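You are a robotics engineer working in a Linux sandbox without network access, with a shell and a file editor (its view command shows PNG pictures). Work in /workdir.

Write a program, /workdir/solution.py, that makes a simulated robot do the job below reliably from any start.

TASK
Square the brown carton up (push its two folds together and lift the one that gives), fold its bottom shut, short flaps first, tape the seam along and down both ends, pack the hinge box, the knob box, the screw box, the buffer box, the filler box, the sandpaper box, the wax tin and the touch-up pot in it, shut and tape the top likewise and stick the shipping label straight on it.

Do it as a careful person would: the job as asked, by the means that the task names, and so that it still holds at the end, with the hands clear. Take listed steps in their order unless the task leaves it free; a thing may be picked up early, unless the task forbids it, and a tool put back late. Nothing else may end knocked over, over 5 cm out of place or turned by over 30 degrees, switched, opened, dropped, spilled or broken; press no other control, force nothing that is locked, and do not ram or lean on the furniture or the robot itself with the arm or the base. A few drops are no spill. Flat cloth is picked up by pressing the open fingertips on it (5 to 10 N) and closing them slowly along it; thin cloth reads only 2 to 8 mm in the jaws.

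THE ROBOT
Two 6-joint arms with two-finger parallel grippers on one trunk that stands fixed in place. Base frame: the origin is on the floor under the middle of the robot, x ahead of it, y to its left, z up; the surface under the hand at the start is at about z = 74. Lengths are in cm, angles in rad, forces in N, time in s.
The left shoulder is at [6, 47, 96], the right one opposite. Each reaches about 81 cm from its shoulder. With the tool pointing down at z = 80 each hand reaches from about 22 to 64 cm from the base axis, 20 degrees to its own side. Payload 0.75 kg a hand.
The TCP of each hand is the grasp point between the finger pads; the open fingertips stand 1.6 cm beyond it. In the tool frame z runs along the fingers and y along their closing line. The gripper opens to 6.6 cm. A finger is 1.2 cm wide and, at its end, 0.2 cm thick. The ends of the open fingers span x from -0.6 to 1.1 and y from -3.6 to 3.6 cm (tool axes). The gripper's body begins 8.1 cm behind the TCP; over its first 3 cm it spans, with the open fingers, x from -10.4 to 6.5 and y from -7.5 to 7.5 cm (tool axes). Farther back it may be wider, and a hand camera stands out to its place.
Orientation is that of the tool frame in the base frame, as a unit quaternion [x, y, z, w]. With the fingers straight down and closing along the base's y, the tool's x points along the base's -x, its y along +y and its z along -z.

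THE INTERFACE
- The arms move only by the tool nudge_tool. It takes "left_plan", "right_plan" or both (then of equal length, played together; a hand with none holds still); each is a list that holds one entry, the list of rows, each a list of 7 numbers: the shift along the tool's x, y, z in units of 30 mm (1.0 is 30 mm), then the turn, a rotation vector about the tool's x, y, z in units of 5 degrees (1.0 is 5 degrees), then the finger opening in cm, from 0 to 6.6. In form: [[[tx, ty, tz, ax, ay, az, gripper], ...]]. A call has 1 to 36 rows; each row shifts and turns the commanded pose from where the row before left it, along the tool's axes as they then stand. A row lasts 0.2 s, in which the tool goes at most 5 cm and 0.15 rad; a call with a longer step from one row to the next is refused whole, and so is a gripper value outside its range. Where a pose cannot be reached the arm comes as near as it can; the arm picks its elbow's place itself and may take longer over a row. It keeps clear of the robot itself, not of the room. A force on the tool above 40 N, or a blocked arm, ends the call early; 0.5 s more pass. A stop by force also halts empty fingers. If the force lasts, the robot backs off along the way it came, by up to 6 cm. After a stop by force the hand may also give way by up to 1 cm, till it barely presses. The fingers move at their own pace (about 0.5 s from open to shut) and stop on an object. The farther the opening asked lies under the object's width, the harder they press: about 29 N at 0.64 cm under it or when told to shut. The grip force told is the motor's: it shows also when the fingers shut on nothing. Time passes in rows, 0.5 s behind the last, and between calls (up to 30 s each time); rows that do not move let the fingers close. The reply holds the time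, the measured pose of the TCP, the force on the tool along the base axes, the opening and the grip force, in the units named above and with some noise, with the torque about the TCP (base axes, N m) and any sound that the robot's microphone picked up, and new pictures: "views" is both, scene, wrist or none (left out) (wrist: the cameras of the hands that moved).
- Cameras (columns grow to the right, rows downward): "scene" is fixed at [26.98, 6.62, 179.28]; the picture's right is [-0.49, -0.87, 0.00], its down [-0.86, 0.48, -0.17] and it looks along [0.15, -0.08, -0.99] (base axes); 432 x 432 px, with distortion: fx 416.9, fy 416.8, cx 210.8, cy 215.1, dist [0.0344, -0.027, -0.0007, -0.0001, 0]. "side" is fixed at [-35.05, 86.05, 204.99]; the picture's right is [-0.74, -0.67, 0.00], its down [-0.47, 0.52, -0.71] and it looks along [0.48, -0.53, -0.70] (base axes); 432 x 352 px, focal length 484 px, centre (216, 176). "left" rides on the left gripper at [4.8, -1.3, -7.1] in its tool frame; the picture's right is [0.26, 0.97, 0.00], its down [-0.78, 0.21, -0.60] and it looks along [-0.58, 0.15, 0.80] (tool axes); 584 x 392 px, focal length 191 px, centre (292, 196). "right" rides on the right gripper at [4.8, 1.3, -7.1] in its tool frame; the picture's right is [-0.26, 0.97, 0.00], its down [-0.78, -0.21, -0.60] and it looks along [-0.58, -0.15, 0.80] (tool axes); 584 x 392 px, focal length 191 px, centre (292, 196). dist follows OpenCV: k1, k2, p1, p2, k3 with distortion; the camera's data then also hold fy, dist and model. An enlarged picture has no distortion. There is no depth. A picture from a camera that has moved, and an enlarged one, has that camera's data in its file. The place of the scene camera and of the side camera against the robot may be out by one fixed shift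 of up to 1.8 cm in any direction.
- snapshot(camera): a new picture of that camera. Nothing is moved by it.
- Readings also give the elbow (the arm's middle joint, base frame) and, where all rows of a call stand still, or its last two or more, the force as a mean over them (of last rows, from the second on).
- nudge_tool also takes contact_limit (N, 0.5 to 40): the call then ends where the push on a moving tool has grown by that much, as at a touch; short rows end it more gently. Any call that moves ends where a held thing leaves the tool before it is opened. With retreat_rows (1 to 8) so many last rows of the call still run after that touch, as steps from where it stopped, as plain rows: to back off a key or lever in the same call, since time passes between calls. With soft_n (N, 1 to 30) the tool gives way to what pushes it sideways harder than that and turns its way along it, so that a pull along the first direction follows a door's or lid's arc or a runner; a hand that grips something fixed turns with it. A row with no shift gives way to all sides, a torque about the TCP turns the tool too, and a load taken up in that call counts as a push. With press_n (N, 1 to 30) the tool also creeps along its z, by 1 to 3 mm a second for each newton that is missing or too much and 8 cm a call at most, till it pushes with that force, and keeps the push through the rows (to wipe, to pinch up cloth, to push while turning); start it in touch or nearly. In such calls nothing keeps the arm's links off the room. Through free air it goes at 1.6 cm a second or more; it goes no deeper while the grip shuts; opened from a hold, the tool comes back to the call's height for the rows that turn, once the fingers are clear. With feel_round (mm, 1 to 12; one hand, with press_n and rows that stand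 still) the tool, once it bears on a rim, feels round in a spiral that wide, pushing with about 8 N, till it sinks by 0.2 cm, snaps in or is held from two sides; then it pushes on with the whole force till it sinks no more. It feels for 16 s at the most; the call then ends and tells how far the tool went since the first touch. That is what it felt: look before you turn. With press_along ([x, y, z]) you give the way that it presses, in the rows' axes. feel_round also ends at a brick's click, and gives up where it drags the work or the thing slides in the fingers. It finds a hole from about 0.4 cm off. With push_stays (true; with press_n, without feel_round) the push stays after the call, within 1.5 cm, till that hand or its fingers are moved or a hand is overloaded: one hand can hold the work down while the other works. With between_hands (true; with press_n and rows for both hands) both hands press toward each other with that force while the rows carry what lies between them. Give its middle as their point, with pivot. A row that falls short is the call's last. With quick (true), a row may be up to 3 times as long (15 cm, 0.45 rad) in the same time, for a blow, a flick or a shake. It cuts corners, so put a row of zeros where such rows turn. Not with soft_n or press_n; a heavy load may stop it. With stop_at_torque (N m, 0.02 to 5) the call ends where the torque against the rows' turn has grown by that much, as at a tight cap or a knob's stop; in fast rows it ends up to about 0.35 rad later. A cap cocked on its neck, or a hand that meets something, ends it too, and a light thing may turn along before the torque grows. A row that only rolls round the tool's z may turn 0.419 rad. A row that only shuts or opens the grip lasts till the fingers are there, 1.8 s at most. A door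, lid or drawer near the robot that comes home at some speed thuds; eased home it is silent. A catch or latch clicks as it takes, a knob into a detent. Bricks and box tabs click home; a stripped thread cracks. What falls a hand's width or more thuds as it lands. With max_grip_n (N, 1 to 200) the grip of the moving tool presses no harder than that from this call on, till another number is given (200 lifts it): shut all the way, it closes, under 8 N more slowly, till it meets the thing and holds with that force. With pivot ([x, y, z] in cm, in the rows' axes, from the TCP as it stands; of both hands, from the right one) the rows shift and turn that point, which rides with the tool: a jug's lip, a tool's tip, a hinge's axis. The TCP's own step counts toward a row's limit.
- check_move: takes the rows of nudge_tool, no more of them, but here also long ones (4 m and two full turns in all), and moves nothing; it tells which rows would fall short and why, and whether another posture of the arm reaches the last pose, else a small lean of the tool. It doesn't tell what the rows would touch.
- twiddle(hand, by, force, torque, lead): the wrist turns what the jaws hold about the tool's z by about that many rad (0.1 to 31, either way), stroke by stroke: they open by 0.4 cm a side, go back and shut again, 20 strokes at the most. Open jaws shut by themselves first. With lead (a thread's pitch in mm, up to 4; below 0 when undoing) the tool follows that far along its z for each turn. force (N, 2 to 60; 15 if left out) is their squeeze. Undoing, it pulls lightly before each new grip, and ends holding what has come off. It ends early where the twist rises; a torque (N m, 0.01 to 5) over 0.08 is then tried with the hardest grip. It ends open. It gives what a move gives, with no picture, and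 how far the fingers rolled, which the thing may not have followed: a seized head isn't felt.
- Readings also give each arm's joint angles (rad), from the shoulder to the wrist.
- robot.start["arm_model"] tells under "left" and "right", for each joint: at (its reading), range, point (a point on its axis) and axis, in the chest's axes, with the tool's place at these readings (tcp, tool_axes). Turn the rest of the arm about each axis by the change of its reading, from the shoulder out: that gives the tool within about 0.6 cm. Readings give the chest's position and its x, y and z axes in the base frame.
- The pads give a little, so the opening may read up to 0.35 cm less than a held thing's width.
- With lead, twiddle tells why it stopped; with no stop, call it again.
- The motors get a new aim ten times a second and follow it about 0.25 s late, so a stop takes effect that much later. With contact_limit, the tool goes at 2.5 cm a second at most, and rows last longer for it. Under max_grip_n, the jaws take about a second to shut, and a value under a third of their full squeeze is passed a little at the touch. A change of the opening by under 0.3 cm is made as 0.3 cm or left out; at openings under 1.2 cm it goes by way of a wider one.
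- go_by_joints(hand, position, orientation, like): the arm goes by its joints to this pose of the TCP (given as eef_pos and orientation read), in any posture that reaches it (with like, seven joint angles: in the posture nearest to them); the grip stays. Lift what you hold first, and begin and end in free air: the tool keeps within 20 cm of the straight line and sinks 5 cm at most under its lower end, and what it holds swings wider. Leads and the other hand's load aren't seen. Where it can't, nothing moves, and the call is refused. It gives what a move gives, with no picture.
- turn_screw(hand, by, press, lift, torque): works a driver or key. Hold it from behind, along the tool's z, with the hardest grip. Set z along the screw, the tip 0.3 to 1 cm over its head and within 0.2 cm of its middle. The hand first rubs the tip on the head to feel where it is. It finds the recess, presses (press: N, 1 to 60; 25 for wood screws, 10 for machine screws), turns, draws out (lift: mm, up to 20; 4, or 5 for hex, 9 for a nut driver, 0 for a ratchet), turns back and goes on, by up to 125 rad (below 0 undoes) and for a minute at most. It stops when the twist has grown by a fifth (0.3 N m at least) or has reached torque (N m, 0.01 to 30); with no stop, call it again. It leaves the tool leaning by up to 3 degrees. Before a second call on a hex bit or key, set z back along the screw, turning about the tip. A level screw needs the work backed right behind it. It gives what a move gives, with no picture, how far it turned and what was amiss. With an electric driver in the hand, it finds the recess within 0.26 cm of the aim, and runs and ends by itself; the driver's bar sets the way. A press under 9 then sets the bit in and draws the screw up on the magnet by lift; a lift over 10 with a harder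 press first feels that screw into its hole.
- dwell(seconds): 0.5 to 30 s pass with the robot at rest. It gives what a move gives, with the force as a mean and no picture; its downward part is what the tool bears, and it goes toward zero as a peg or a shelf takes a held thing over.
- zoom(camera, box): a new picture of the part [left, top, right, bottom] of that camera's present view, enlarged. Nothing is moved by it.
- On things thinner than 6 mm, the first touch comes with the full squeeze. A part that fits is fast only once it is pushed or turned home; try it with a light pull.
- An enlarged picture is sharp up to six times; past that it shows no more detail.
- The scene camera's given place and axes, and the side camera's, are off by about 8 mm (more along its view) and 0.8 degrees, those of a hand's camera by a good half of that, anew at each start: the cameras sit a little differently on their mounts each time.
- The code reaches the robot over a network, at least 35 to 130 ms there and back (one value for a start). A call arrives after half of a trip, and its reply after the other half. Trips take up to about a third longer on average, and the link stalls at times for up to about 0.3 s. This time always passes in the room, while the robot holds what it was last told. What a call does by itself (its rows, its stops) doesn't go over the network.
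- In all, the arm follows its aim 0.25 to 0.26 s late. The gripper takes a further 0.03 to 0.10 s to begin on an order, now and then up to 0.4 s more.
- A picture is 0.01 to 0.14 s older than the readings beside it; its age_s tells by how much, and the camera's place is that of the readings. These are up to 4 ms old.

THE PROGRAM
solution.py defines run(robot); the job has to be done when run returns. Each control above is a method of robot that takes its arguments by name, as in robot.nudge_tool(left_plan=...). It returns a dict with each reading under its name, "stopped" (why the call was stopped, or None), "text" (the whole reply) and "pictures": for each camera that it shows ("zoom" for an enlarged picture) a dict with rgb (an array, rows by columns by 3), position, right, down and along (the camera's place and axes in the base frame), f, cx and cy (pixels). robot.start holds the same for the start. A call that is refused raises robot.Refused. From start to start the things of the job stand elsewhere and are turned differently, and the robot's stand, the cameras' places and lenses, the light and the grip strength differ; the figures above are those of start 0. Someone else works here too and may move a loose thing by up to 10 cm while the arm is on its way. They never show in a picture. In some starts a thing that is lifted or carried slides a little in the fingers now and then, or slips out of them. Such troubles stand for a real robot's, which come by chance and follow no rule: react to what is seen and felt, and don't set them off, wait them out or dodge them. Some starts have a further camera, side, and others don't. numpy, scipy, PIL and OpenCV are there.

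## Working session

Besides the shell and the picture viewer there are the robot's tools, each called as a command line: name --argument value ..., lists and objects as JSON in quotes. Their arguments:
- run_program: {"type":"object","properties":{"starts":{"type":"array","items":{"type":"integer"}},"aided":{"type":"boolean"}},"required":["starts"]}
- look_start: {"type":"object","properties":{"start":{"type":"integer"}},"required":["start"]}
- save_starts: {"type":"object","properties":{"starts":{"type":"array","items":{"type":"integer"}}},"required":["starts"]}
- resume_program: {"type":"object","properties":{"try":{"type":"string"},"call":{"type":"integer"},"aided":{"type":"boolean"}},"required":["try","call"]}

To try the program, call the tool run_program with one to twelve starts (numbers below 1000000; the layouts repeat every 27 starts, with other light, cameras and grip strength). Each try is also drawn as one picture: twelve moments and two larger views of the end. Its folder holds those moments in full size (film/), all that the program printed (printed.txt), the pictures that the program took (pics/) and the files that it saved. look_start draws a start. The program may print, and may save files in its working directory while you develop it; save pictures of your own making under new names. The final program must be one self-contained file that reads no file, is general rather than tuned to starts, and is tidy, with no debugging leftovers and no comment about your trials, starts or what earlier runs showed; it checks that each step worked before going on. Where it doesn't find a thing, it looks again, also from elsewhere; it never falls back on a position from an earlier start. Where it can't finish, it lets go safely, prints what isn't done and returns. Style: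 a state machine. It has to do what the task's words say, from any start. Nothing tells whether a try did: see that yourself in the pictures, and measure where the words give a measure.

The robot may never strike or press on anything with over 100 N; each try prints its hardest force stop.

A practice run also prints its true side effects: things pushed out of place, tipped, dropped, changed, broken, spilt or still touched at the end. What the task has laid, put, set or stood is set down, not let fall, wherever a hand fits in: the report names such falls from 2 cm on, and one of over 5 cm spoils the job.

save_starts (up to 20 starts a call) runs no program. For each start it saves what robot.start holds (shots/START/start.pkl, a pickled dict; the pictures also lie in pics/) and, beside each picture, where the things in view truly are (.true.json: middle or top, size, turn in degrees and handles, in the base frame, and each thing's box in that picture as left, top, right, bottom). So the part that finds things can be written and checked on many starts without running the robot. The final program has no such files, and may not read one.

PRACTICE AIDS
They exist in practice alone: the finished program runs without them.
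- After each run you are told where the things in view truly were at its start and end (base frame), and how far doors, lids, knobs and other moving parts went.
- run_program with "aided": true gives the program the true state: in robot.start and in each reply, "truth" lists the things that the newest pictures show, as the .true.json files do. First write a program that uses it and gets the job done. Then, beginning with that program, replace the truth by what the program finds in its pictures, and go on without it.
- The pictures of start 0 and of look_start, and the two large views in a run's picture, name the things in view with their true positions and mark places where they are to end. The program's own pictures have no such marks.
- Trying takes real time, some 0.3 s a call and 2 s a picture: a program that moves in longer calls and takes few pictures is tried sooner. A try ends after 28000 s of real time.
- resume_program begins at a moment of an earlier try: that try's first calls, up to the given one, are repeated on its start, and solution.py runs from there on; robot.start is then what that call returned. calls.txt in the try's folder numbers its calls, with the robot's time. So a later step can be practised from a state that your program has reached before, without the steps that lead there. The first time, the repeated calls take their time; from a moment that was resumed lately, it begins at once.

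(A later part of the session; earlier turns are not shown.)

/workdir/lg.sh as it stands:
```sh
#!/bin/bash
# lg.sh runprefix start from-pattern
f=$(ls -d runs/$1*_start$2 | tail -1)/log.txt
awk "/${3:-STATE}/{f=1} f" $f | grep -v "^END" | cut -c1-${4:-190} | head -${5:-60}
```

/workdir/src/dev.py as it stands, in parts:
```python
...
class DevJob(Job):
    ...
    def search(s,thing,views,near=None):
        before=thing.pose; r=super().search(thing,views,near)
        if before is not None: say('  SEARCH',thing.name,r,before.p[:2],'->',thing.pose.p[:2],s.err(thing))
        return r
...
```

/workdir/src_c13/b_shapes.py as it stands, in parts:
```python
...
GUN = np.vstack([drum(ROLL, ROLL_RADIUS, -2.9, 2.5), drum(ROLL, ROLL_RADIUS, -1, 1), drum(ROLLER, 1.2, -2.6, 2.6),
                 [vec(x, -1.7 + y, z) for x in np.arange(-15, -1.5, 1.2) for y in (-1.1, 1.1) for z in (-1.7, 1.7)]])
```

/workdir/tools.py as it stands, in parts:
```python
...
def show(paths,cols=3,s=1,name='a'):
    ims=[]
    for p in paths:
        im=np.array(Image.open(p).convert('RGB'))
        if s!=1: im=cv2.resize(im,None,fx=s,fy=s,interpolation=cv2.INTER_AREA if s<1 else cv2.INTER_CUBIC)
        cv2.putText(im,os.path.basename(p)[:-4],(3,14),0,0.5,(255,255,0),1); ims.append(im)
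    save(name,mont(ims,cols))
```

```bash
cd /workdir; ./lg.sh 089 49 "STATE tape" 170 400 | awk '/TAPE S 22/{f=1} f' | head -60
```

```text
  TAPE S 22 0.0 0.00 RIP 15 . . trim [0.19 -0.3 0.71]
192 364 lay:1708 r [27.1 2.2 112.2] e[-0.3 0. 0. ] F[2 9 4] g2.2
  TAPE S 23 0.0 0.00 - 15 . 0.1,11.4,1.4,L16 trim [0.16 -0.27 0.71]
194 367 tape:2111 r [14.9 7.9 109.2] e[-0.4 -0.1 -0.8] F[3 -11 -7] g2.2
195 369 lay:1703 r [12.9 10.6 102.3] e[-0.1 -0. -0.8] F[4 -14 -5] g2.2
196 370 lay:1708 r [14.6 9. 102.3] e[-1.1 0.4 -1. ] F[-6 16 -5] g2.3 heard: rip
  TAPE F 0 0.0 0.00 RIP 16 . -0.9,13.3,-2.6,L60 trim [0.07 -0.2 1.04]
198 372 lay:1708 r [14.7 8.9 101.6] e[-0.9 0.4 -0.9] F[-8 16 -5] g2.3
  TAPE F 1 0.0 0.00 - 16 . -1.0,13.5,-3.7,L58 trim [-0.01 -0.2 1.09]
200 373 lay:1708 r [14.8 8.6 100.5] e[-0.8 0.1 -1. ] F[-7 15 -5] g2.3
  TAPE F 2 0.0 0.00 - 16 . -1.5,13.6,-5.0,L58 trim [0.02 -0.2 1.18]
202 375 lay:1708 r [14.9 8.7 99.7] e[-0.7 0.2 -0.9] F[-6 15 -6] g2.3
  TAPE F 3 0.0 0.00 - 16 . -1.7,13.6,-6.0,L57 trim [0.01 -0.2 1.19]
204 377 seek:1695 r [15.3 8.2 100.7] e[-1. 0.2 -0.9] F[-7 15 -5] g2.4
  TAPE F 2 0.0 0.40 - 16 . -2.1,13.7,-5.5,L54 trim [0.04 -0.2 1.21]
206 379 seek:1695 r [16.1 9.2 100.8] e[-0.7 0.2 -0.8] F[-6 14 -5] g2.4
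  TAPE F 2 1.1 0.30 - 16 . -1.1,13.6,-5.5,L54 trim [0. -0.2 1.2]
208 381 seek:1695 r [14.6 7.4 100.7] e[-0.9 0.2 -0.9] F[-6 14 -5] g2.4
  TAPE F 2 -1.1 0.30 - 16 . -3.5,13.8,-5.6,L54 trim [0.06 -0.2 1.26]
210 383 seek:1695 r [15.7 7.9 100.9] e[-1.2 0.4 -0.8] F[-7 15 -5] g2.4
  TAPE F 2 0.0 0.75 - 16 . -2.6,13.9,-6.0,L51 trim [0. -0.2 1.26]
212 385 seek:1695 r [16.9 9.7 100.8] e[-0.6 0.2 -0.9] F[-5 14 -6] g2.4
  TAPE F 2 2.0 0.40 - 16 . -0.8,13.7,-5.8,L53 trim [-0.03 -0.2 1.2 ]
214 387 seek:1695 r [14.4 6.5 100.8] e[-0.6 0.2 -0.8] F[-7 13 -5] g2.4
  TAPE F 2 -2.0 0.40 - 16 . -5.1,14.1,-6.0,L52 trim [-0.02 -0.2 1.18]
216 389 tear_off:1718 r [16.9 6.2 103.7] e[-0.3 0. -1. ] F[-2 11 -4] g2.4
217 390 tear_off:1718 r [18.3 5.1 105.1] e[-0.3 0.1 -1. ] F[-3 12 -4] g2.4
218 392 tear_off:1718 r [20.1 4.4 106.3] e[-0.4 0.1 -0.9] F[-1 10 -3] g2.4
219 393 tear_off:1718 r [22.1 3.7 107.1] e[-0.5 0.1 -1. ] F[-1 3 -7] g2.3
220 394 tear_off:1718 r [24.3 3.2 107.9] e[-0.5 0.3 -0.7] F[-1 6 -5] g2.3
221 397 tape:2117 r [21.9 5.3 115.1] e[-0.5 0.1 -0.8] F[-1 -11 -10] g2.3
222 400 tape:2118 l [33.6 14.5 105. ] e[0.1 0. 0.4] F[6 -5 2] g6.6 r [31.2 -1.2 117.2] e[-0.3 0.2 -1. ] F[3 9 1] g2.3
STATE return_gun 222 t 400
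223 404 park:1555 l [27.9 33. 110.1] e[-0.2 -0. 0.1] F[5 -3 3] g6.6
225 414 return_gun:2125 r [48. -47.4 91.3] e[0. 0.3 -0.4] F[1 0 -1] g2.2
226 418 return_gun:2126 r [48.1 -47.3 75. ] e[0.2 0.3 0.2] F[-2 -1 11] g2.2
227 420 return_gun:2128 r [48. -47.3 74.6] e[0. 0.4 -0.2] F[0 0 3] g5.0
228 422 return_gun:2131 r [48.2 -47.3 87.8] e[0.2 0.3 0. ] F[0 0 -5] g5.0
  SEE tape gun True m0.95 moved 1.1 err [0.5 0.3] 1
STATE check_seam 229 t 422
230 424 measure_carton:1639 l [28.6 -0.9 110.5] e[0. -0.1 -0.1] F[-4 7 -6] g6.6
232 427 measure_carton:1639 l [15.8 2.6 105.3] e[-0.1 0.1 -0.4] F[-2 -7 1] g6.6
234 432 measure_carton:1639 r [26.6 -16.7 114. ] e[0. -0.1 -0. ] F[0 0 -4] g6.6
236 435 measure_carton:1639 r [18.2 -19.3 107.8] e[-0.2 0. -0.2] F[1 4 3] g6.6
  CARTON check_seam bottom up 4 m0.92 [36.2 -8.5 51.5] err [0.7 -0.1 -0. ] yaw -0 tilt 90 wall [87.7]/89 flaps [104.6, 104.5, 90.0, 90.6] / [90. 90. 90. 89.] 0.1s
STATE fetch_gun 237 t 435
  PLAN plan_gun_grip off 6 0.0s
238 440 fetch_gun:2064 r [48.9 -46.6 87.9] e[0.3 0.4 0.2] F[-6 0 -1] g5.0
  SEE tape gun True m0.96 moved 0.1 err [0.4 0.3] 1
240 441 fetch_gun:2069 r [48.7 -46.8 80.9] e[0.2 0.2 0.1] F[2 0 2] g5.0
241 442 settle:386 r [48.5 -47. 80.6] e[0.1 -0. -0.2] F[3 -1 2] g5.0
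242 444 fetch_gun:2071 r [48.5 -46.9 74.8] e[0. 0.1 0. ] F[2 0 2] g5.0
243 447 fetch_gun:2072 r [48.4 -46.9 74.6] e[-0.1 0.1 -0.1] F[-1 0 6] g2.4
244 451 fetch_gun:2078 r [44.6 -48. 92.2] e[0.1 -0.1 -0.6] F[0 0 -8] g2.2
245 452 fetch_gun:2079 r [44.7 -48. 92.2] e[0.1 -0.1 -0.5] F[2 0 -9] g2.2
STATE tape 245 t 452
247 463 measure_gun:2085 r [46.3 -13.5 119.5] e[0.1 -0.2 -0.3] F[-6 -5 -9] g2.2
248 464 settle:386 r [46.2 -13.3 119.8] e[0. 0. -0.] F[-4 -4 -8] g2.2
249 466 measure_gun:2090 l [25. -9.9 109.8] e[-0. 0.1 -0.4] F[0 10 -2] g6.6
251 468 measure_gun:2090 l [30.8 -7.1 110.8] e[0.1 0.1 -0. ] F[2 -8 0] g6.6
```

```bash
cd /workdir; for s in 27 30 33 38 43 49 51; do echo "== $s"; grep -E "snap|^STATE tape|tear_off" runs/089_start$s/log.txt | awk '/^STATE/{printf "\n@%s ",$3;next} /tear_off/{printf "t%s",(/snap/?"S":""); if(/rip/)printf "r"; printf " ";next} /snap/&&!/NOTE/{printf "[%s %s snap] ",$1,$3}'; echo; done; sed -n 190,222p runs/089_start49/calls.txt | cut -c1-200
```

```text
== 27

@122 [200 seek:1695 snap] t t t t t 
@257 t t t t t 
@348 t t t t t 
@465 t t t t t [542 tape:2117 snap] 
@567 tS 
== 30

@121 tS 
@219 t t t tS 
@506 [584 draw_back:1570 snap] 
@612 [685 lay:1708 snap] 
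== 33

@131 t t t t t [236 tape:2118 snap] 
@260 t t t t t [331 tape:2117 snap] 
@356 t t t t t [425 tape:2117 snap] 
@450 t t t tS 
== 38

@131 t t t t t [224 tape:2117 snap] 
@251 t t t t tS 
@555 [633 seek:1695 snap] t t t t t 
@662 
== 43

@124 [212 seek:1695 snap] t t t t t 
@242 tS 
== 49

@140 t t t t t 
@245 t t t t t 
@350 t t t t t [416 tape:2117 snap] 
@440 t t t tS 
== 51

@110 [196 draw_back:1570 snap] 
@219 t t t t t [335 return_gun:2125 snap] 
@357 
@577 
@608 
190 360.8 s nudge_tool
191 362.1 s nudge_tool
192 363.6 s nudge_tool
193 363.6 s snapshot
194 366.8 s nudge_tool
195 368.6 s nudge_tool
196 370.0 s nudge_tool
197 370.1 s snapshot
198 371.6 s nudge_tool
199 371.7 s snapshot
200 373.2 s nudge_tool
201 373.3 s snapshot
202 374.9 s nudge_tool
203 374.9 s snapshot
204 376.7 s nudge_tool
205 376.7 s snapshot
206 378.7 s nudge_tool
207 378.7 s snapshot
208 380.7 s nudge_tool
209 380.8 s snapshot
210 382.7 s nudge_tool
211 382.8 s snapshot
212 384.9 s nudge_tool
213 385.0 s snapshot
214 387.2 s nudge_tool
215 387.2 s snapshot
216 389.0 s nudge_tool
217 390.1 s nudge_tool
218 391.5 s nudge_tool
219 392.8 s nudge_tool
220 394.2 s nudge_tool
221 396.9 s nudge_tool
222 399.6 s nudge_tool
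```

```bash
cd /workdir; awk '/^class Taping/,/^# -+ the job/' src_c13/e_job.py; grep -n -A32 "def tape(self)" src_c13/e_job.py; grep -n -E "^(NEAR_END|SEAM|FAR_END|Stretch|.*_WAY) ?=" -A1 src_c13/d_plan.py | head -20
```

```text
class Taping:
    """Leads the gun's roller over the carton. Tape leaves the roll audibly, a length of 2 cm at a time,
    and only where the roller presses on the seam."""

    def __init__(self, worker, hanging):
        self.worker, self.top, self.hanging, self.heard = worker, worker.carton.top, hanging, worker.motion.heard
        self.heard.clear()
        self.skew = plan_skew(self.top, hanging)
        self.aside, self.depth, self.trim, self.point = 0.0, 0.0, 0.4 * EZ, None

    def tool(self, point, lean):
        return gun_at(self.top, point + self.aside * EX + self.trim, lean, self.skew) @ self.hanging

    def lead(self, *way, speed=0.8):
        """Moves the roller through steps of y, z and lean."""
        self.worker.push(right=[self.tool(vec(0, y, z), lean) for y, z, lean in way], speed=speed, spin=5)

    def press(self, stretch, cm, depth):
        """Presses the roller on so far along the stretch; tells whether a length came off the roll."""
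        before, part = self.heard["rip"], min(1, cm / np.linalg.norm(stretch.last - stretch.first))
        self.point = stretch.first + (stretch.last - stretch.first) * part - stretch.normal * max(depth * stretch.give, depth)
        self.lead((*self.point[1:], np.interp(part, np.linspace(0, 1, len(stretch.leans)), stretch.leans)))
        miss = self.point + self.aside * EX - self.top.inv() @ self.worker.arms[RIGHT].pose @ self.hanging.inv() @ ROLLER
        self.trim = np.clip(self.trim + 0.6 * miss * (stretch.normal == 0), -1.3, 1.3)
        return self.heard["rip"] > before

    def seek(self, stretch, cm):
        """Feels for the seam here and to both sides till the tape sticks."""
        middle = self.aside
        for aside, further in ((0, 0), (1.2, 0), (-1.2, 0), (0, 1.5), (2.2, 0.7), (-2.2, 0.7)):
            self.aside = middle + aside
            for depth in (-0.6, 0.1, 0.6, 1.1, 1.6):
                if self.press(stretch, cm + further, depth):
                    self.depth = max(depth + 0.3, 0.8)
                    return True
            self.press(stretch, cm + further, -0.8)
        self.aside = middle
        return False

    def lay(self, stretch, halfway=None):
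        """Rolls along the stretch centimetre by centimetre and goes back where a length is overdue;
        tells whether it is taped."""
        length, wanted = np.linalg.norm(stretch.last - stretch.first), self.heard["rip"] + stretch.lengths
        cm = stuck = 0
        sticks = self.seek(stretch, 0)
        while sticks and self.heard["rip"] < wanted and stuck < length - 0.5:
            cm += 1
            if halfway and cm > length / 2:
                halfway = halfway()
            if self.press(stretch, cm, self.depth):
                stuck = cm
            elif cm - stuck > 3 or cm > length:
                self.press(stretch, cm, -0.6)
                sticks = self.seek(stretch, min(stuck + 2.5, length - 0.3))
                cm = stuck = stuck + 2
        return self.heard["rip"] >= wanted - 1

    def tear_off(self):
        """Tips the blade onto the tape; tells whether it is cut."""
        self.press(FAR_END, 3.3, 0.7)
        for lean in (45, 38, 30, 22):
            self.lead((*self.point[1:], lean))
            if self.heard["snap"]:
                return True
        return False


# ---------------------------------------------------------------- the job
568:    def tape(self):
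569-        """Rolls the tape up one end wall, along the seam and down the other, and tears it off on the blade."""
570-        top, left, hanging = self.carton.top, self.arms[LEFT], self.measure_gun()
571-        if hanging is None:
572-            return "return_gun"
573-        gun = Taping(self, hanging)
574-        self.travel(LEFT, seam_holder(top, 10), OPEN)
575-        self.push(left=seam_holder(top, -1.8))
576-        self.travel(RIGHT, gun.tool(vec(0, -16.5, 0), -20))
577-        gun.lead((-15.3, -4.2, -20), speed=1.5)
578-        sound = gun.lay(NEAR_END)
579-        gun.lead((-14.8, -0.5, -18), (-14.5, 3.3, -10), (-11.4, 3.3, -10), speed=1.4)
580-
581-        def make_way():
582-            self.go(left=[left.goal + 5 * EZ, left.goal + top.R @ vec(3.5, 2, 7), long_pusher(top, LEFT, 90, 3, 3)])
583-            self.push(left=long_pusher(top, LEFT, 90, -2.8, 3))
584-
585-        sound &= gun.lay(SEAM, make_way)
586-        gun.lead((11.5, 2.8, 22), (14.8, 2.5, 45), (15, -0.7, 58), speed=1.4)
587-        sound &= gun.lay(FAR_END)
588-        if gun.tear_off() and sound:
589-            self.tick("taping the {}")
590-        self.carton = self.carton.folded(90, 90, 90, 90)
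591-        gun.lead((16, -4, 25), (16, 4, 20), speed=1.5)
592-        self.push(left=[left.goal + 5 * EZ, left.goal + vec(-3, 16, 14)], right=[gun.tool(vec(0, 8, 6), 10)], speed=3)
593-        return "return_gun"
594-
595-    def return_gun(self):
596-        """Lays the gun back; it turns level again as it comes down."""
597-        self.park(LEFT)
598-        grasp = self.taken[2]
599-        self.travel(RIGHT, grasp + 17 * EZ)
600-        self.push(right=[grasp + 11.5 * EZ, grasp])
352:Stretch = namedtuple("Stretch", "first last normal lengths leans give")
353:NEAR_END = Stretch(vec(0, -13.6, -4.1), vec(0, -13.6, -0.5), -EY, 3, (-20, -20), 2.1)
354:SEAM = Stretch(vec(0, -11.4, 1.4), vec(0, 11.5, 1.4), EZ, 12, (-12, -12, -5, 16), 1.0)
355:FAR_END = Stretch(vec(0, 13.6, -0.7), vec(0, 13.6, -4.5), EY, 3, (58, 58), 2.1)
356-
--
528:LABEL_WAY = [(15, 6, 1.2), (15, 4.3, 1.2), (17, 3, 0.55), (21, 1.5, 0.1), (25, 0.5, 0)]
529-LABEL_OFF = [(25, 1.1, -2), (27, 2.5, -3.5), (38, 7, -3.5)]
```

```bash
cd /workdir; ls runs/089_start49 runs/089_start49/film | head -60; ls runs/089_start49/pics | wc -l; cat tools.py
```

```text
runs/089_start49:
calls.txt
clutter.pkl
film
film.png
log.txt
pics
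printed.txt
solution.py
state.pkl
views.pkl

runs/089_start49/film:
00_0s.png
01_41s.png
02_96s.png
03_140s.png
04_203s.png
05_331s.png
06_464s.png
07_714s.png
08_837s.png
09_983s.png
10_1229s.png
11_1302s.png
338
import pickle, json, numpy as np, cv2
from PIL import Image
def st(i): return pickle.load(open(f'shots/{i}/start.pkl','rb'))
def truth(i):
    import glob
    out={}
    for f in sorted(glob.glob(f'shots/{i}/pics/*.true.json')):
        for t in json.load(open(f))['things']: out.setdefault(t['name'],t)
    return out
def save(name,img,s=1):
    if s!=1: img=cv2.resize(img,None,fx=s,fy=s,interpolation=cv2.INTER_CUBIC)
    Image.fromarray(img).save('v/'+name+'.png')
def mont(ims,cols):
    h=max(i.shape[0] for i in ims); w=max(i.shape[1] for i in ims)
    rows=(len(ims)+cols-1)//cols
    M=np.zeros((h*rows,w*cols,3),np.uint8)
    for k,i in enumerate(ims): M[k//cols*h:k//cols*h+i.shape[0],k%cols*w:k%cols*w+i.shape[1]]=i
    return M
import glob, sys, os
def lastrun():
    return sorted(glob.glob('runs/*'))[-1]
def pic(path):
    d=json.load(open(path[:-4]+'.json')); d={k:(np.array(v) if isinstance(v,list) else v) for k,v in d.items()}
    d['rgb']=np.array(Image.open(path).convert('RGB')); return d
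def pics(run,pat='*'): return sorted(glob.glob(f'{run}/pics/{pat}.png'))
def show(paths,cols=3,s=1,name='a'):
    ims=[]
    for p in paths:
        im=np.array(Image.open(p).convert('RGB'))
        if s!=1: im=cv2.resize(im,None,fx=s,fy=s,interpolation=cv2.INTER_AREA if s<1 else cv2.INTER_CUBIC)
        cv2.putText(im,os.path.basename(p)[:-4],(3,14),0,0.5,(255,255,0),1); ims.append(im)
    save(name,mont(ims,cols))
```

```bash
cd /workdir; ls runs/089_start49/pics | grep png | tr '\n' ' ' | cut -c1-1500; python -c "
from tools import *
r='runs/089_start49/pics/'
show([r+'197_right.png',r+'203_right.png',r+'231_left.png',r+'233_left.png',r+'250_left.png',r+'252_left.png'],cols=2,name='a')"
```

```text
000_left.png 000_right.png 000_scene.png 000_side.png 001_left.png 001_right.png 002_left.png 002_right.png 003_left.png 003_right.png 005_left.png 005_right.png 006_left.png 006_right.png 007_left.png 007_right.png 009_left.png 009_right.png 010_left.png 010_right.png 015_left.png 029_left.png 032_left.png 036_scene.png 042_right.png 048_left.png 063_left.png 068_left.png 069_right.png 093_left.png 096_left.png 098_right.png 100_right.png 115_left.png 117_left.png 119_right.png 122_right.png 136_left.png 138_left.png 140_right.png 142_right.png 152_left.png 154_left.png 156_right.png 158_right.png 162_right.png 177_left.png 179_left.png 186_right.png 188_right.png 190_right.png 192_right.png 196_right.png 208_right.png 213_right.png 219_right.png 227_right.png 232_right.png 234_right.png 236_right.png 238_right.png 240_right.png 242_right.png 244_right.png 246_right.png 248_right.png 250_right.png 266_right.png 268_left.png 270_left.png 272_right.png 274_right.png 277_right.png 289_left.png 291_left.png 297_right.png 299_right.png 301_right.png 303_right.png 308_right.png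 323_right.png 325_right.png 328_right.png 340_right.png 344_right.png 346_right.png 348_right.png 350_right.png 353_right.png 355_right.png 357_right.png 359_right.png 361_right.png 363_right.png 378_right.png 380_left.png 382_left.png 384_right.png 386_right.png 389_right.png 398_left.png 400_left.png 407_right.png 409_right.png 411_right.png 413_right.png 417_right.png 433_right.png 441_right.png 446_righTraceback (most recent call last):
  File "<string>", line 4, in <module>
    show([r+'197_right.png',r+'203_right.png',r+'231_left.png',r+'233_left.png',r+'250_left.png',r+'252_left.png'],cols=2,name='a')
    ~~~~^^^^^^^^^^^^^^^^^^^^^^^^^^^^^^^^^^^^^^^^^^^^^^^^^^^^^^^^^^^^^^^^^^^^^^^^^^^^^^^^^^^^^^^^^^^^^^^^^^^^^^^^^^^^^^^^^^^^^^^^^^^
  File "/workdir/tools.py", line 29, in show
    im=np.array(Image.open(p).convert('RGB'))
                ~~~~~~~~~~^^^
    fp = builtins.open(filename, "rb")
FileNotFoundError: [Errno 2] No such file or directory: 'runs/089_start49/pics/197_right.png'
```

View /workdir/v/a.png

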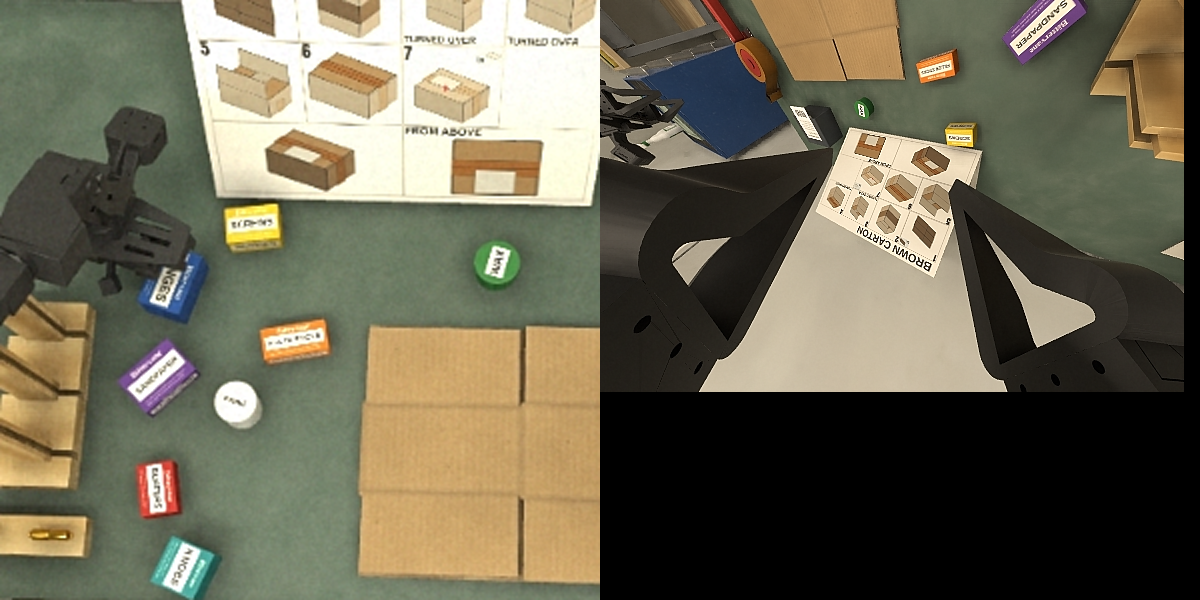

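```bash
cd /workdir; python -c "
from tools import *
r='runs/089_start49/pics/'
show([r+'232_right.png',r+'250_right.png',r+'268_left.png',r+'270_left.png',r+'289_left.png',r+'291_left.png'],cols=2,name='a')"
```

```text
(no output)
```

View /workdir/v/a.png

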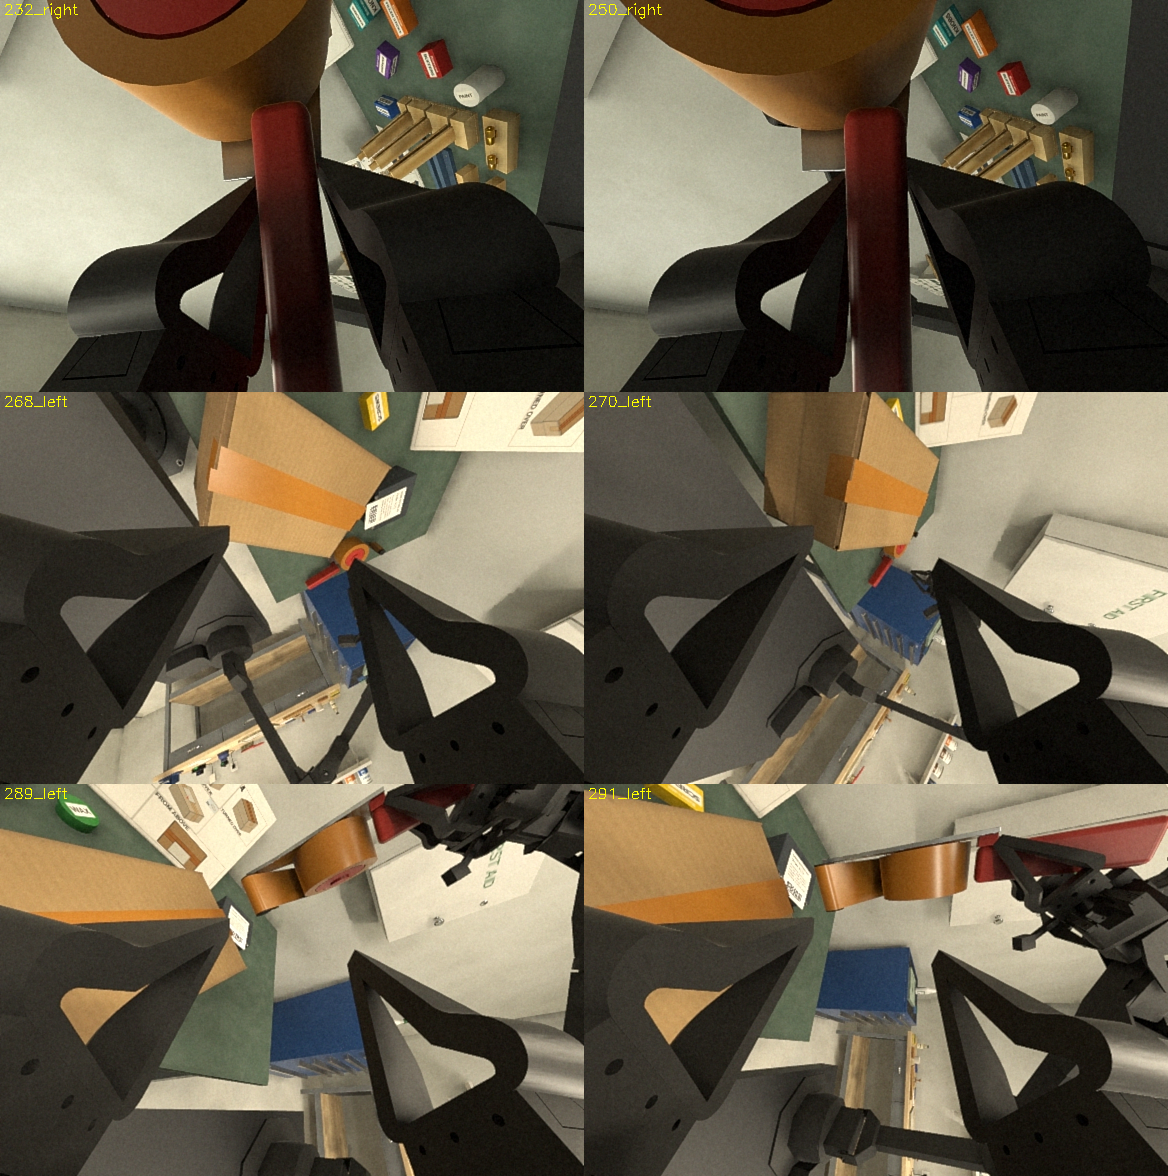

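```bash
cd /workdir; cat > far_tab.py <<'E'
import re,sys,glob
for d in sorted(glob.glob('runs/%s_start*'%sys.argv[1])):
    rows=[];cur=None
    for l in open(d+'/log.txt'):
        if l.startswith('STATE tape'): cur={'n':l.split()[2]}; rows.append(cur)
        if l.startswith('  GUN') and cur is not None: cur['gun']=re.search(r'roller err (\[.*?\])',l).group(1) if 'roller err' in l else ''
        m=re.match(r'  TAPE (\w) (\S+) (\S+) (\S+) (\S+) (\d+) (\S+) (\S+) trim (.*)',l)
        if m and m[8]!='.':
            k=m[1]+m[2]
            if k not in cur and k in('N0','N3','S0','S12','S23','F0','F1','F2','F3'):
                x,y,z,L=m[8].split(','); cur[k]='%4.1f,%s%s'%(float(x)-float(m[3]),z if m[1]!='S' else y,'*' if m[5]=='RIP' else '')+(L if k=='F0' else '')
        if 'CARTON' in l and cur is None or 'CARTON' in l: last=re.search(r'err (\[.*?\]) yaw (\S+)',l)
        if l.startswith('STATE tape'): cur['c']=last.group(1)+last.group(2) if last else ''
    for r in rows:
        if 'F0' in r: print(d[-2:],r['n'],r.get('gun'),'|',' '.join('%s:%s'%(k,r.get(k,'')) for k in('N0','N3','S0','S12','S23','F0','F1','F2','F3')))
E
python far_tab.py 089
```

```text
27 122 [-0.51 -0.15 0.05] | N0:-0.1,-4.4* N3: 0.4,-1.5* S0: 0.6,-10.7* S12:-0.2,0.9* S23:-1.8,12.5 F0:-2.8,-2.8*L58 F1:-3.3,-3.6 F2:-3.2,-4.6 F3:-3.5,-5.6
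27 257 [-0.31 -0.33 -0.01] | N0:-0.3,-4.3* N3: 0.4,-1.4* S0: 0.7,-10.2* S12: 0.1,1.4 S23:-0.8,13.2 F0:-0.5,-3.4*L59 F1:-0.7,-4.3* F2:-1.0,-5.7 F3:-0.8,-6.4
27 348 [-0.49 -0.16 0.08] | N0: 0.2,-5.1* N3: 0.5,-2.2 S0: 0.9,-9.7* S12:-0.4,1.6 S23:-0.9,13.2 F0:-0.1,-3.2*L58 F1: 0.0,-4.3* F2:-0.4,-5.3 F3:-0.6,-6.2
27 465 [-0.55 -0.17 0.06] | N0: 0.2,-4.3* N3: 0.5,-1.7* S0: 0.4,-10.3* S12:-0.8,1.5 S23:-1.0,13.2 F0:-1.1,-2.4L61 F1:-2.8,-4.3 F2:-3.0,-5.5 F3:-3.0,-6.3
27 567 [-0.45 -0.07 0.08] | N0:-0.1,-4.7* N3: 0.1,-1.6* S0: 0.3,-10.0* S12:-0.9,1.7 S23:-0.9,13.3 F0:-0.6,-2.1L62 F1:-3.2,-4.5 F2:-3.0,-5.6 F3:-3.2,-6.5
30 121 [-0.76 -0.18 0.03] | N0: 0.7,-4.1* N3: 0.9,-0.9* S0: 0.5,-12.1* S12:-0.0,0.6* S23:-0.6,11.6 F0:-1.4,-2.2*L60 F1:-1.9,-3.3 F2:-2.3,-4.5 F3:-2.2,-5.4
30 219 [-0.82 0.18 -0.03] | N0: 0.6,-4.3* N3: 0.7,-1.2* S0: 1.0,-12.0* S12:-0.5,0.7* S23:-0.8,11.9 F0:-1.0,-1.5*L61 F1:-1.2,-2.7* F2:-1.6,-3.3 F3:-1.5,-4.8
30 506 [-0.81 -0.03 -0.39] | N0: 0.4,-3.2* N3: 0.5,-0.4 S0: 0.6,-11.0* S12:-0.1,0.9* S23:-1.1,12.5 F0:-1.1,-1.0*L63 F1:-1.4,-2.0 F2:-1.4,-3.1 F3:-1.6,-4.1
30 612 [-0.82 -0.2 -0.57] | N0: 0.1,-2.7 N3: 0.3,-0.0 S0: 0.5,-13.5 S12: 0.0,-1.3 S23:-1.7,10.2* F0:-1.6,-0.8*L64 F1:-1.5,-1.8 F2:-2.5,-5.3 F3:
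33 131 [0.13 -0.61 -0.34] | N0: 0.2,-3.4* N3: 0.6,-0.4 S0: 0.7,-11.4 S12: 0.1,0.6* S23:-0.1,11.7 F0:-0.2,-1.8*L61 F1:-0.6,-3.1 F2:-0.7,-4.1 F3:-0.9,-5.1
33 260 [0.02 -0.46 -0.16] | N0:-0.0,-4.3* N3: 0.7,-1.0* S0: 0.7,-10.6* S12: 0.2,1.6 S23:-0.5,12.8 F0:-0.1,-1.9*L62 F1:-0.3,-2.8* F2:-0.5,-4.3* F3:-0.4,-4.9
33 356 [0.27 -0.44 -0.15] | N0: 0.2,-4.4* N3: 0.5,-1.1* S0: 0.6,-10.0 S12: 0.1,1.9* S23: 0.2,13.0 F0: 0.5,-1.6*L64 F1: 0.4,-2.8* F2: 0.1,-3.6 F3:-0.2,-4.8*
33 450 [-0.03 -0.44 -0.24] | N0: 0.2,-3.9* N3: 0.6,-0.8* S0: 0.9,-10.2 S12: 0.4,1.4* S23: 0.3,12.2 F0: 0.0,-2.2*L61 F1:-0.2,-3.1 F2:-0.5,-4.0* F3:-0.7,-5.1
38 131 [0.04 0.23 -0.16] | N0:-0.2,-4.1* N3: 0.2,-0.8 S0: 0.4,-12.4* S12:-0.5,-0.0 S23:-0.7,11.4 F0:-1.1,-1.9*L59 F1:-1.6,-3.0 F2:-1.7,-4.0 F3:-1.9,-5.1
38 251 [0.02 -0.05 -0.23] | N0:-1.3,-4.0* N3:-0.7,-0.7* S0:-0.4,-11.4 S12:-0.5,0.7* S23:-0.7,12.2 F0:-0.4,-1.3*L64 F1:-0.7,-2.3* F2:-0.9,-3.7 F3:-0.9,-4.6*
38 555 [-0.04 0.31 -0.24] | N0:-0.2,-3.7 N3: 0.1,-1.0* S0: 0.3,-11.3* S12:-0.9,1.2 S23:-1.6,13.0 F0:-1.1,-1.3*L62 F1:-1.5,-2.5 F2:-1.8,-3.6 F3:-1.9,-4.5
38 662 [0.2 0.11 -0.3 ] | N0:-0.1,-3.7* N3: 0.1,-0.9 S0: 0.3,-10.8* S12:-2.0,1.7 S23:-2.8,13.1 F0:-2.6,-0.9L63 F1:-3.9,-2.6 F2:-3.7,-3.4 F3:-4.0,-4.4
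43 124 [0.26 -0.26 0.22] | N0:-0.1,-4.2* N3: 0.2,-1.0 S0: 0.5,-12.0* S12:-0.7,0.8* S23:-1.2,11.5* F0:-2.9,-3.2L57 F1:-3.0,-4.1 F2:-3.2,-4.7 F3:-4.7,-5.6
43 242 [0.45 -0.72 0.04] | N0: 0.4,-4.2* N3: 0.9,-1.3* S0: 0.8,-10.4* S12:-0.3,1.2 S23:-0.8,12.7 F0:-1.6,-2.7*L61 F1:-1.8,-3.8 F2:-2.1,-4.5 F3:-2.1,-5.7
49 140 [0.24 -1.04 -0.31] | N0: 0.2,-3.8* N3: 0.2,-0.7 S0: 0.5,-11.4 S12: 0.0,0.3* S23: 0.1,11.4 F0:-0.9,-2.6*L60 F1:-1.0,-3.7 F2:-1.5,-5.0 F3:-1.7,-6.0
49 245 [0.24 -1.12 -0.13] | N0: 0.3,-4.0* N3: 0.5,-1.0* S0: 0.6,-10.6* S12:-0.3,1.1 S23:-0.8,13.0 F0:-0.7,-2.7*L60 F1:-1.3,-3.8 F2:-1.6,-4.8 F3:-1.9,-5.7
49 350 [0.22 -0.99 -0.21] | N0: 0.5,-4.0* N3: 0.3,-1.0* S0: 0.7,-10.8 S12: 0.1,0.9* S23:-0.6,12.6 F0:-0.9,-2.6*L60 F1:-1.2,-3.4 F2:-1.3,-4.4* F3:-1.4,-5.5
49 440 [0.36 -1.17 -0.34] | N0: 0.3,-3.7* N3: 0.5,-0.8* S0: 0.7,-10.8 S12: 0.4,1.6 S23:-0.3,12.9 F0: 0.7,-2.4*L61 F1: 0.3,-3.4 F2: 0.3,-4.6* F3: 0.1,-5.8
51 110 [0.38 -0.65 -0.24] | N0: 0.0,-4.2* N3: 0.3,-1.2* S0: 0.3,-10.6* S12:-0.3,1.1 S23:-1.0,12.7 F0:-1.7,-4.1L56 F1:-2.0,-5.3 F2:-3.1,-6.9 F3:-3.4,-7.7
51 219 [0.56 -0.64 -0.4 ] | N0:-0.6,-3.1 N3:-0.3,-0.0 S0:-0.4,-13.4 S12: 0.1,-1.3 S23: 0.0,10.3* F0: 0.1,1.6*L72 F1:-0.4,1.7* F2:-0.9,1.6 F3:-0.8,1.4
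```

```bash
cd /workdir; ./lg.sh 089 32 "STATE open_up" 230 26; echo; ./lg.sh 089 44 "STATE open_up" 230 75
```

```text
STATE open_up 58 t 122
  PLAN plan_squaring 4.09 slide [0. 0.] shift 3 x 0 stop (27, 40, 0) lead (27, 0) 0.9s
59 128 meet_folds:1881 r [34.9 -38. 81. ] e[-0.1 0.3 0. ] F[6 -1 -3] g0.0
60 131 meet_folds:1882 l [31.7 5.6 81.2] e[-0.2 -0.1 0.2] F[1 0 2] g0.0
61 132 settle:386 l [31.5 5.7 80.8] e[-0.3 -0. -0.2] F[-3 2 1] g0.0 r [35.3 -38.4 81.1] e[0.3 -0.2 0.1] F[-1 0 -3] g0.0
62 133 settle:386 l [31.8 5.9 80.7] e[-0.1 0.2 -0.3] F[-2 1 2] g0.0 r [35.4 -38.4 81.1] e[0.3 -0.2 0.1] F[0 0 -3] g0.0
63 134 settle:386 l [31.7 5.9 80.7] e[-0.1 0.2 -0.3] F[-3 4 2] g0.0 r [34.9 -38.1 81. ] e[-0.2 0.1 0. ] F[5 -1 -3] g0.0
  SEE flat carton True m0.77 moved 0.5 err [1.3 0.1] -2
66 136 feel_bench:1887 l [32.6 5.5 76.3] e[0.2 -0.2 0.3] F[-3 4 2] g0.0 r [35.5 -38. 76. ] e[-0.1 0.2 0. ] F[-4 0 2] g0.0
67 137 feel_bench:1890 l [32.6 5.4 74.2] e[0.2 -0.3 0.3] F[-3 4 3] g0.0 r [35.7 -37.8 74. ] e[0.1 0.4 0.1] F[-4 0 3] g0.0
68 138 feel_bench:1890 l [32.7 5.4 74.1] e[0.3 -0.3 0.4] F[-5 7 8] g0.0 r [35.7 -37.8 74. ] e[0.1 0.4 0.4] F[-10 -2 14] g0.0
69 139 feel_bench:1890 l [32.7 5.3 74. ] e[0.3 -0.4 0.7] F[-8 14 17] g0.0
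70 140 gives:1920 l [32.5 5.5 74.5] e[0.1 -0.3 0.2] F[3 -4 -5] g0.0 r [35.2 -37.8 74.9] e[-0.3 0.4 0. ] F[3 1 -4] g0.0
71 141 gives:1920 l [32.4 5.1 74.5] e[0. -0.2 0.2] F[-3 6 3] g0.0 r [35.3 -37.5 74.9] e[-0.3 0.3 0.1] F[5 -1 -4] g0.0
72 142 gives:1920 l [32.4 4.8 74.2] e[-0. -0.2 0.1] F[-4 5 2] g0.0 r [35.2 -37.2 74.9] e[-0.3 0.3 0.1] F[3 0 -2] g0.0
73 142 gives:1920 l [32.5 4.6 74.3] e[0.1 -0.1 0.1] F[-4 5 3] g0.0 r [35.4 -36.9 74.9] e[-0.2 0.3 0.1] F[1 -1 0] g0.0
74 143 gives:1920 l [32.5 4.5 74.1] e[0.1 0. -0. ] F[-5 11 3] g0.0 r [35.4 -37. 74.9] e[-0.1 -0. 0.1] F[1 -5 1] g0.0
75 145 gives:1923 l [32.9 4.4 74.1] e[0. 0. 0.] F[3 -1 0] g0.0 r [35.6 -37.1 74.8] e[0. 0. 0.] F[1 -2 1] g0.0 stopped in row 4 (left hand): the force on the tool passed its limit at 42 N (the readings are from after the stop); the
  NOTE 75 gives:1923 stopped in row 4 (left hand): the force on the tool passed its limit at 42 N (the readings are from after the stop); the commanded pose is now the measured one
TROUBLE open_up 75 stopped in row 4 (left hand): the force on the tool passed its limit at 42 N (the readings are from after the stop); the commanded pose is now the measured one [1909, 1923]
STATE recover 76 t 145
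77 151 unhand:2327 l [33.2 4.7 74.6] e[0.3 0.3 0.6] F[-4 15 15] g2.2 r [36.1 -39. 74.6] e[0.5 -1.9 -0.1] F[-3 -28 5] g2.5
78 153 draw_back:1570 l [33.1 6.3 81.1] e[-0.1 0.3 -0.2] F[4 0 -5] g3.0
79 154 draw_back:1570 r [35.7 -38.7 81.4] e[-0.2 0.1 -0.1] F[-1 1 -5] g3.0
80 157 park:1555 l [28. 33.1 109.9] e[-0. 0.1 -0.1] F[0 0 -4] g6.6 heard: thud
  NOTE 80 park:1555 heard: thud

STATE open_up 61 t 107
  PLAN plan_squaring 4.40 slide [0. 0.] shift 0 x 0 stop (27, 40, 0) lead (27, 0) 1.1s
62 114 meet_folds:1881 r [31.6 -43.5 81.1] e[0.1 0.3 0.1] F[2 -2 1] g0.0
63 117 meet_folds:1882 l [34.1 -0.2 81.3] e[-0. -0.3 0.3] F[-4 5 1] g0.0
64 118 settle:386 l [33.9 0.2 80.8] e[-0.3 0. -0.2] F[2 -3 1] g0.0 r [31.4 -43.8 80.9] e[-0.1 0. -0.1] F[6 -1 -4] g0.0
65 119 settle:386 l [33.9 0.2 80.7] e[-0.3 0.1 -0.3] F[0 0 2] g0.0
66 120 settle:386 l [34. 0.2 80.7] e[-0.1 0.1 -0.3] F[-1 1 1] g0.0
  SEE flat carton True m0.77 moved 0.4 err [1. 0.1] 1
69 122 feel_bench:1887 l [34.7 0. 76.4] e[0.2 -0.1 0.4] F[-1 0 3] g0.0 r [32.3 -43.7 76.1] e[0.2 0.2 0.1] F[-4 0 3] g0.0
70 124 feel_bench:1890 l [34.8 -0.1 74.3] e[0.4 -0.2 0.4] F[-4 4 3] g0.0 r [32.4 -43.7 73.9] e[0.3 0.2 0. ] F[-8 -1 10] g0.0
71 124 feel_bench:1890 l [34.8 -0. 74. ] e[0.4 -0.2 0.4] F[-5 5 4] g0.0 r [32.4 -43.7 73.9] e[0.3 0.2 0.3] F[-12 -3 23] g0.0
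72 125 feel_bench:1890 l [34.9 -0.1 74. ] e[0.4 -0.2 0.7] F[-4 7 8] g0.0
73 126 gives:1920 l [34.9 0. 74.9] e[0.4 -0.1 0.6] F[5 -5 -4] g0.0 r [32.4 -43.6 74.8] e[0.3 0.3 -0. ] F[4 -1 -5] g0.0
74 127 gives:1920 l [34.6 -0.2 74.5] e[0.2 0. 0.3] F[-4 5 3] g0.0 r [32.3 -43.3 74.8] e[0.2 0.2 0. ] F[5 -1 -4] g0.0
75 128 gives:1920 l [34.6 -0.5 74.2] e[0.2 0.1 0.1] F[-3 6 2] g0.0 r [32.3 -42.9 74.8] e[0.2 0.3 0. ] F[4 -2 -2] g0.0
76 128 gives:1920 l [34.6 -0.8 74.3] e[0.2 0. 0.1] F[-4 6 2] g0.0 r [32.3 -42.6 74.8] e[0.1 0.3 -0. ] F[4 -1 -3] g0.0
77 129 gives:1920 l [34.6 -1.1 74.2] e[0.3 0.1 0.1] F[-5 8 3] g0.0 r [32.3 -42.4 74.8] e[0.2 0.2 0. ] F[4 -2 -3] g0.0
78 131 gives:1923 l [35.3 -1.3 74.2] e[0. 0. 0.] F[2 1 3] g0.0 r [32.9 -42.6 74.8] e[0. 0. 0.] F[1 0 1] g0.0 stopped in row 4 (left hand): the force on the tool passed its limit at 40 N (the readings are from after the stop); the 
  NOTE 78 gives:1923 stopped in row 4 (left hand): the force on the tool passed its limit at 40 N (the readings are from after the stop); the commanded pose is now the measured one
TROUBLE open_up 78 stopped in row 4 (left hand): the force on the tool passed its limit at 40 N (the readings are from after the stop); the commanded pose is now the measured one [1909, 1923]
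STATE recover 79 t 131
80 137 unhand:2327 l [35.9 -0.6 74.6] e[0.6 0.7 0.3] F[-1 13 11] g2.4 r [33.2 -44.4 74.5] e[0.3 -1.7 -0.2] F[-2 -25 -1] g2.6
81 139 draw_back:1570 l [35.9 0.9 81.6] e[-0.1 0.2 0.3] F[4 -5 -3] g3.0
82 140 draw_back:1570 r [32.8 -44. 81.3] e[-0. 0.1 -0.1] F[-1 1 -5] g3.0 heard: thud
  NOTE 82 draw_back:1570 heard: thud
83 144 park:1555 l [28. 33.3 109.8] e[-0. 0.4 -0.2] F[4 -3 3] g6.6
84 146 park:1555 r [28.1 -33. 109.6] e[0.1 -0. -0.4] F[0 0 -3] g6.6
85 148 locate:1615 r [33.7 -22.7 97. ] e[-0. -0.1 -0.7] F[-1 0 1] g6.6
87 150 park:1555 r [28.1 -32.8 109.8] e[0. 0.2 -0.2] F[0 0 -4] g6.6
  SEE flat carton True m0.85 moved 1.2 err [0.8 -0.2] 1
STATE clear 87 t 150
  PLAN plan_squaring 4.48 slide [0. 0.] shift 0 x 0 stop (27, 40, 0) lead (27, 0) 2.3s
STATE open_up 87 t 150
  PLAN plan_squaring 4.31 slide [0. 0.] shift 3 x 0 stop (27, 40, 0) lead (27, 0) 1.1s
88 157 meet_folds:1881 r [32.5 -42.7 81. ] e[-0.1 0.3 -0.1] F[2 -1 3] g0.0
89 160 meet_folds:1882 l [35.1 1.1 81.2] e[-0.1 0. 0.1] F[-5 6 1] g0.0
90 161 settle:386 r [33. -43.2 80.9] e[0.3 -0.3 -0.1] F[-5 1 0] g0.0
91 162 settle:386 r [32.7 -43.1 80.9] e[0. -0.1 -0.1] F[3 -1 -1] g0.0
  SEE flat carton True m0.76 moved 0.8 err [1.6 -0.2] -1
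94 164 feel_bench:1887 l [36.1 0.8 76.2] e[-0.2 -0.2 0.2] F[-5 5 2] g0.0 r [32.8 -42.9 76.2] e[-0. 0. 0.2] F[2 -1 3] g0.0
95 165 feel_bench:1890 l [36.2 0.8 74.2] e[-0.1 -0.2 0.2] F[-4 5 3] g0.0 r [32.9 -42.9 74. ] e[0.2 0. 0.1] F[-4 1 4] g0.0
96 166 feel_bench:1890 l [36.3 0.8 74. ] e[-0. -0.3 0.4] F[-3 4 3] g0.0 r [33. -42.9 73.9] e[0.2 -0. 0.3] F[-8 1 14] g0.0
97 167 feel_bench:1890 l [36.3 0.7 74. ] e[-0. -0.4 0.7] F[-7 8 10] g0.0 r [33. -42.9 73.9] e[0.2 -0. 0.6] F[-14 -3 28] g0.0
98 168 gives:1920 l [36.2 0.8 74.7] e[-0.1 -0.3 0.4] F[4 -5 -5] g0.0 r [32.7 -42.9 74.9] e[-0.1 -0. 0.1] F[4 -1 -6] g0.0
99 169 gives:1920 l [36. 0.6 74.5] e[-0.2 -0.1 0.2] F[-5 6 2] g0.0 r [32.7 -42.5 75. ] e[-0. -0. 0.2] F[4 -1 -3] g0.0
100 169 gives:1920 l [36. 0.3 74.3] e[-0.2 -0.1 0.2] F[-5 6 2] g0.0 r [32.9 -42.2 75. ] e[0.1 0. 0.3] F[2 -2 2] g0.0
101 170 gives:1920 l [36.1 -0. 74.3] e[-0.1 -0.1 0.2] F[-5 6 3] g0.0 r [32.9 -41.9 74.7] e[0. -0. 0.2] F[2 -1 2] g0.0
102 171 gives:1920 l [36.2 -0.3 74.3] e[0.1 -0.1 0.2] F[-6 6 3] g0.0 r [32.7 -41.6 74.6] e[-0.2 -0.1 0. ] F[-1 1 1] g0.0
103 172 gives:1923 l [37. -0.4 74.2] e[1. 1.4 0.2] F[-10 33 16] g0.0 r [33.3 -41.7 74.6] e[0.3 -1.7 -0.1] F[0 -30 0] g0.0
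  SQUEEZE 31 3.24
104 176 gives:1926 l [37.1 -0.2 74.1] e[1. 0.8 0.2] F[9 4 0] g0.0 r [33.6 -39.3 82.7] e[0.5 -1. 0.2] F[-2 -12 0] g0.0
105 180 bend:1949 l [37. -2.4 74.3] e[1. 1. -0.5] F[-5 20 2] g0.0 r [34.6 -27. 91.4] e[0.5 -0.4 1.1] F[-10 -14 20] g0.0
106 182 bend:1950 l [35.9 0.4 84. ] e[-0.3 -0.2 0.2] F[4 -5 -3] g0.0
107 185 park:1555 l [28.1 33.2 109.8] e[0.1 0.2 -0.2] F[4 -3 3] g6.6
108 189 bend:1952 r [35.5 -14.9 86.4] e[0.5 0. 0.9] F[-7 -10 14] g0.0
110 200 bend:1955 r [33.5 -31.8 96.3] e[-0.1 -0.1 -0.3] F[-1 1 -6] g0.0
STATE assess 110 t 200
111 203 measure_carton:1639 l [25.3 -7.6 105.4] e[-0.4 0.1 0.2] F[-3 9 -4] g6.6
113 206 measure_carton:1639 l [12.9 -3.1 100.1] e[-0.4 -0. 0. ] F[-1 -8 0] g6.6
115 207 measure_carton:1639 r [32.6 -27.9 104.3] e[0.1 -0.1 -0.2] F[2 1 -4] g0.0
117 210 measure_carton:1639 r [29.6 -36.4 96.5] e[-0.1 0. 0.1] F[2 1 2] g0.0
  CARTON assess lying 4 m0.26 [32. -21.6 -6.1] err [5.4 0.3 -7. ] yaw 26 tilt 28 wall [98.3]/99 flaps [0.1, 0.3, None, None] / [0. 0. 0. 0.] 0.3s
119 212 measure_carton:1642 l [16. -6. 104.4] e[-0.5 0. -0.2] F[0 9 -3] g6.6
121 216 measure_carton:1642 l [19.1 6.5 94.9] e[-0. -0.3 0.1] F[0 -7 -3] g6.6
123 218 measure_carton:1642 r [30.7 -34.5 104.6] e[-0. -0.1 -0.1] F[0 0 -3] g6.6
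125 220 measure_carton:1642 r [32.3 -37. 98.8] e[0. 0. 0.] F[5 -3 4] g6.5 stopped in row 6 (right hand): the force on the tool passed its limit at 57 N (the readings are from after the stop); the commanded pose is now the measured
  NOTE 125 measure_carton:1642 stopped in row 6 (right hand): the force on the tool passed its limit at 57 N (the readings are from after the stop); the commanded pose is now the measured one
TROUBLE assess 125 stopped in row 6 (right hand): the force on the tool passed its limit at 57 N (the readings are from after the stop); the commanded pose is now the measured one [1972, 1642]
STATE recover 126 t 220
127 222 unhand:2327 l [19.1 6.7 94.7] e[-0.1 -0.1 -0.1] F[-1 1 -2] g6.6 r [32.2 -37. 98.7] e[-0. 0. -0.] F[4 -3 4] g6.5
128 227 park:1555 l [28.1 32.7 109.7] e[0.1 -0.3 -0.3] F[0 -1 -3] g6.6
129 231 park:1555 r [27.6 -32.8 109.6] e[-0.4 0.3 -0.4] F[0 0 -4] g6.6
STATE assess 129 t 231
130 234 measure_carton:1639 l [25.7 -7.8 104.7] e[-0. -0. -0.5] F[-4 10 -4] g6.6
132 237 measure_carton:1639 l [13.4 -3.3 99.5] e[0.1 -0.2 -0.6] F[-2 -8 0] g6.6
```

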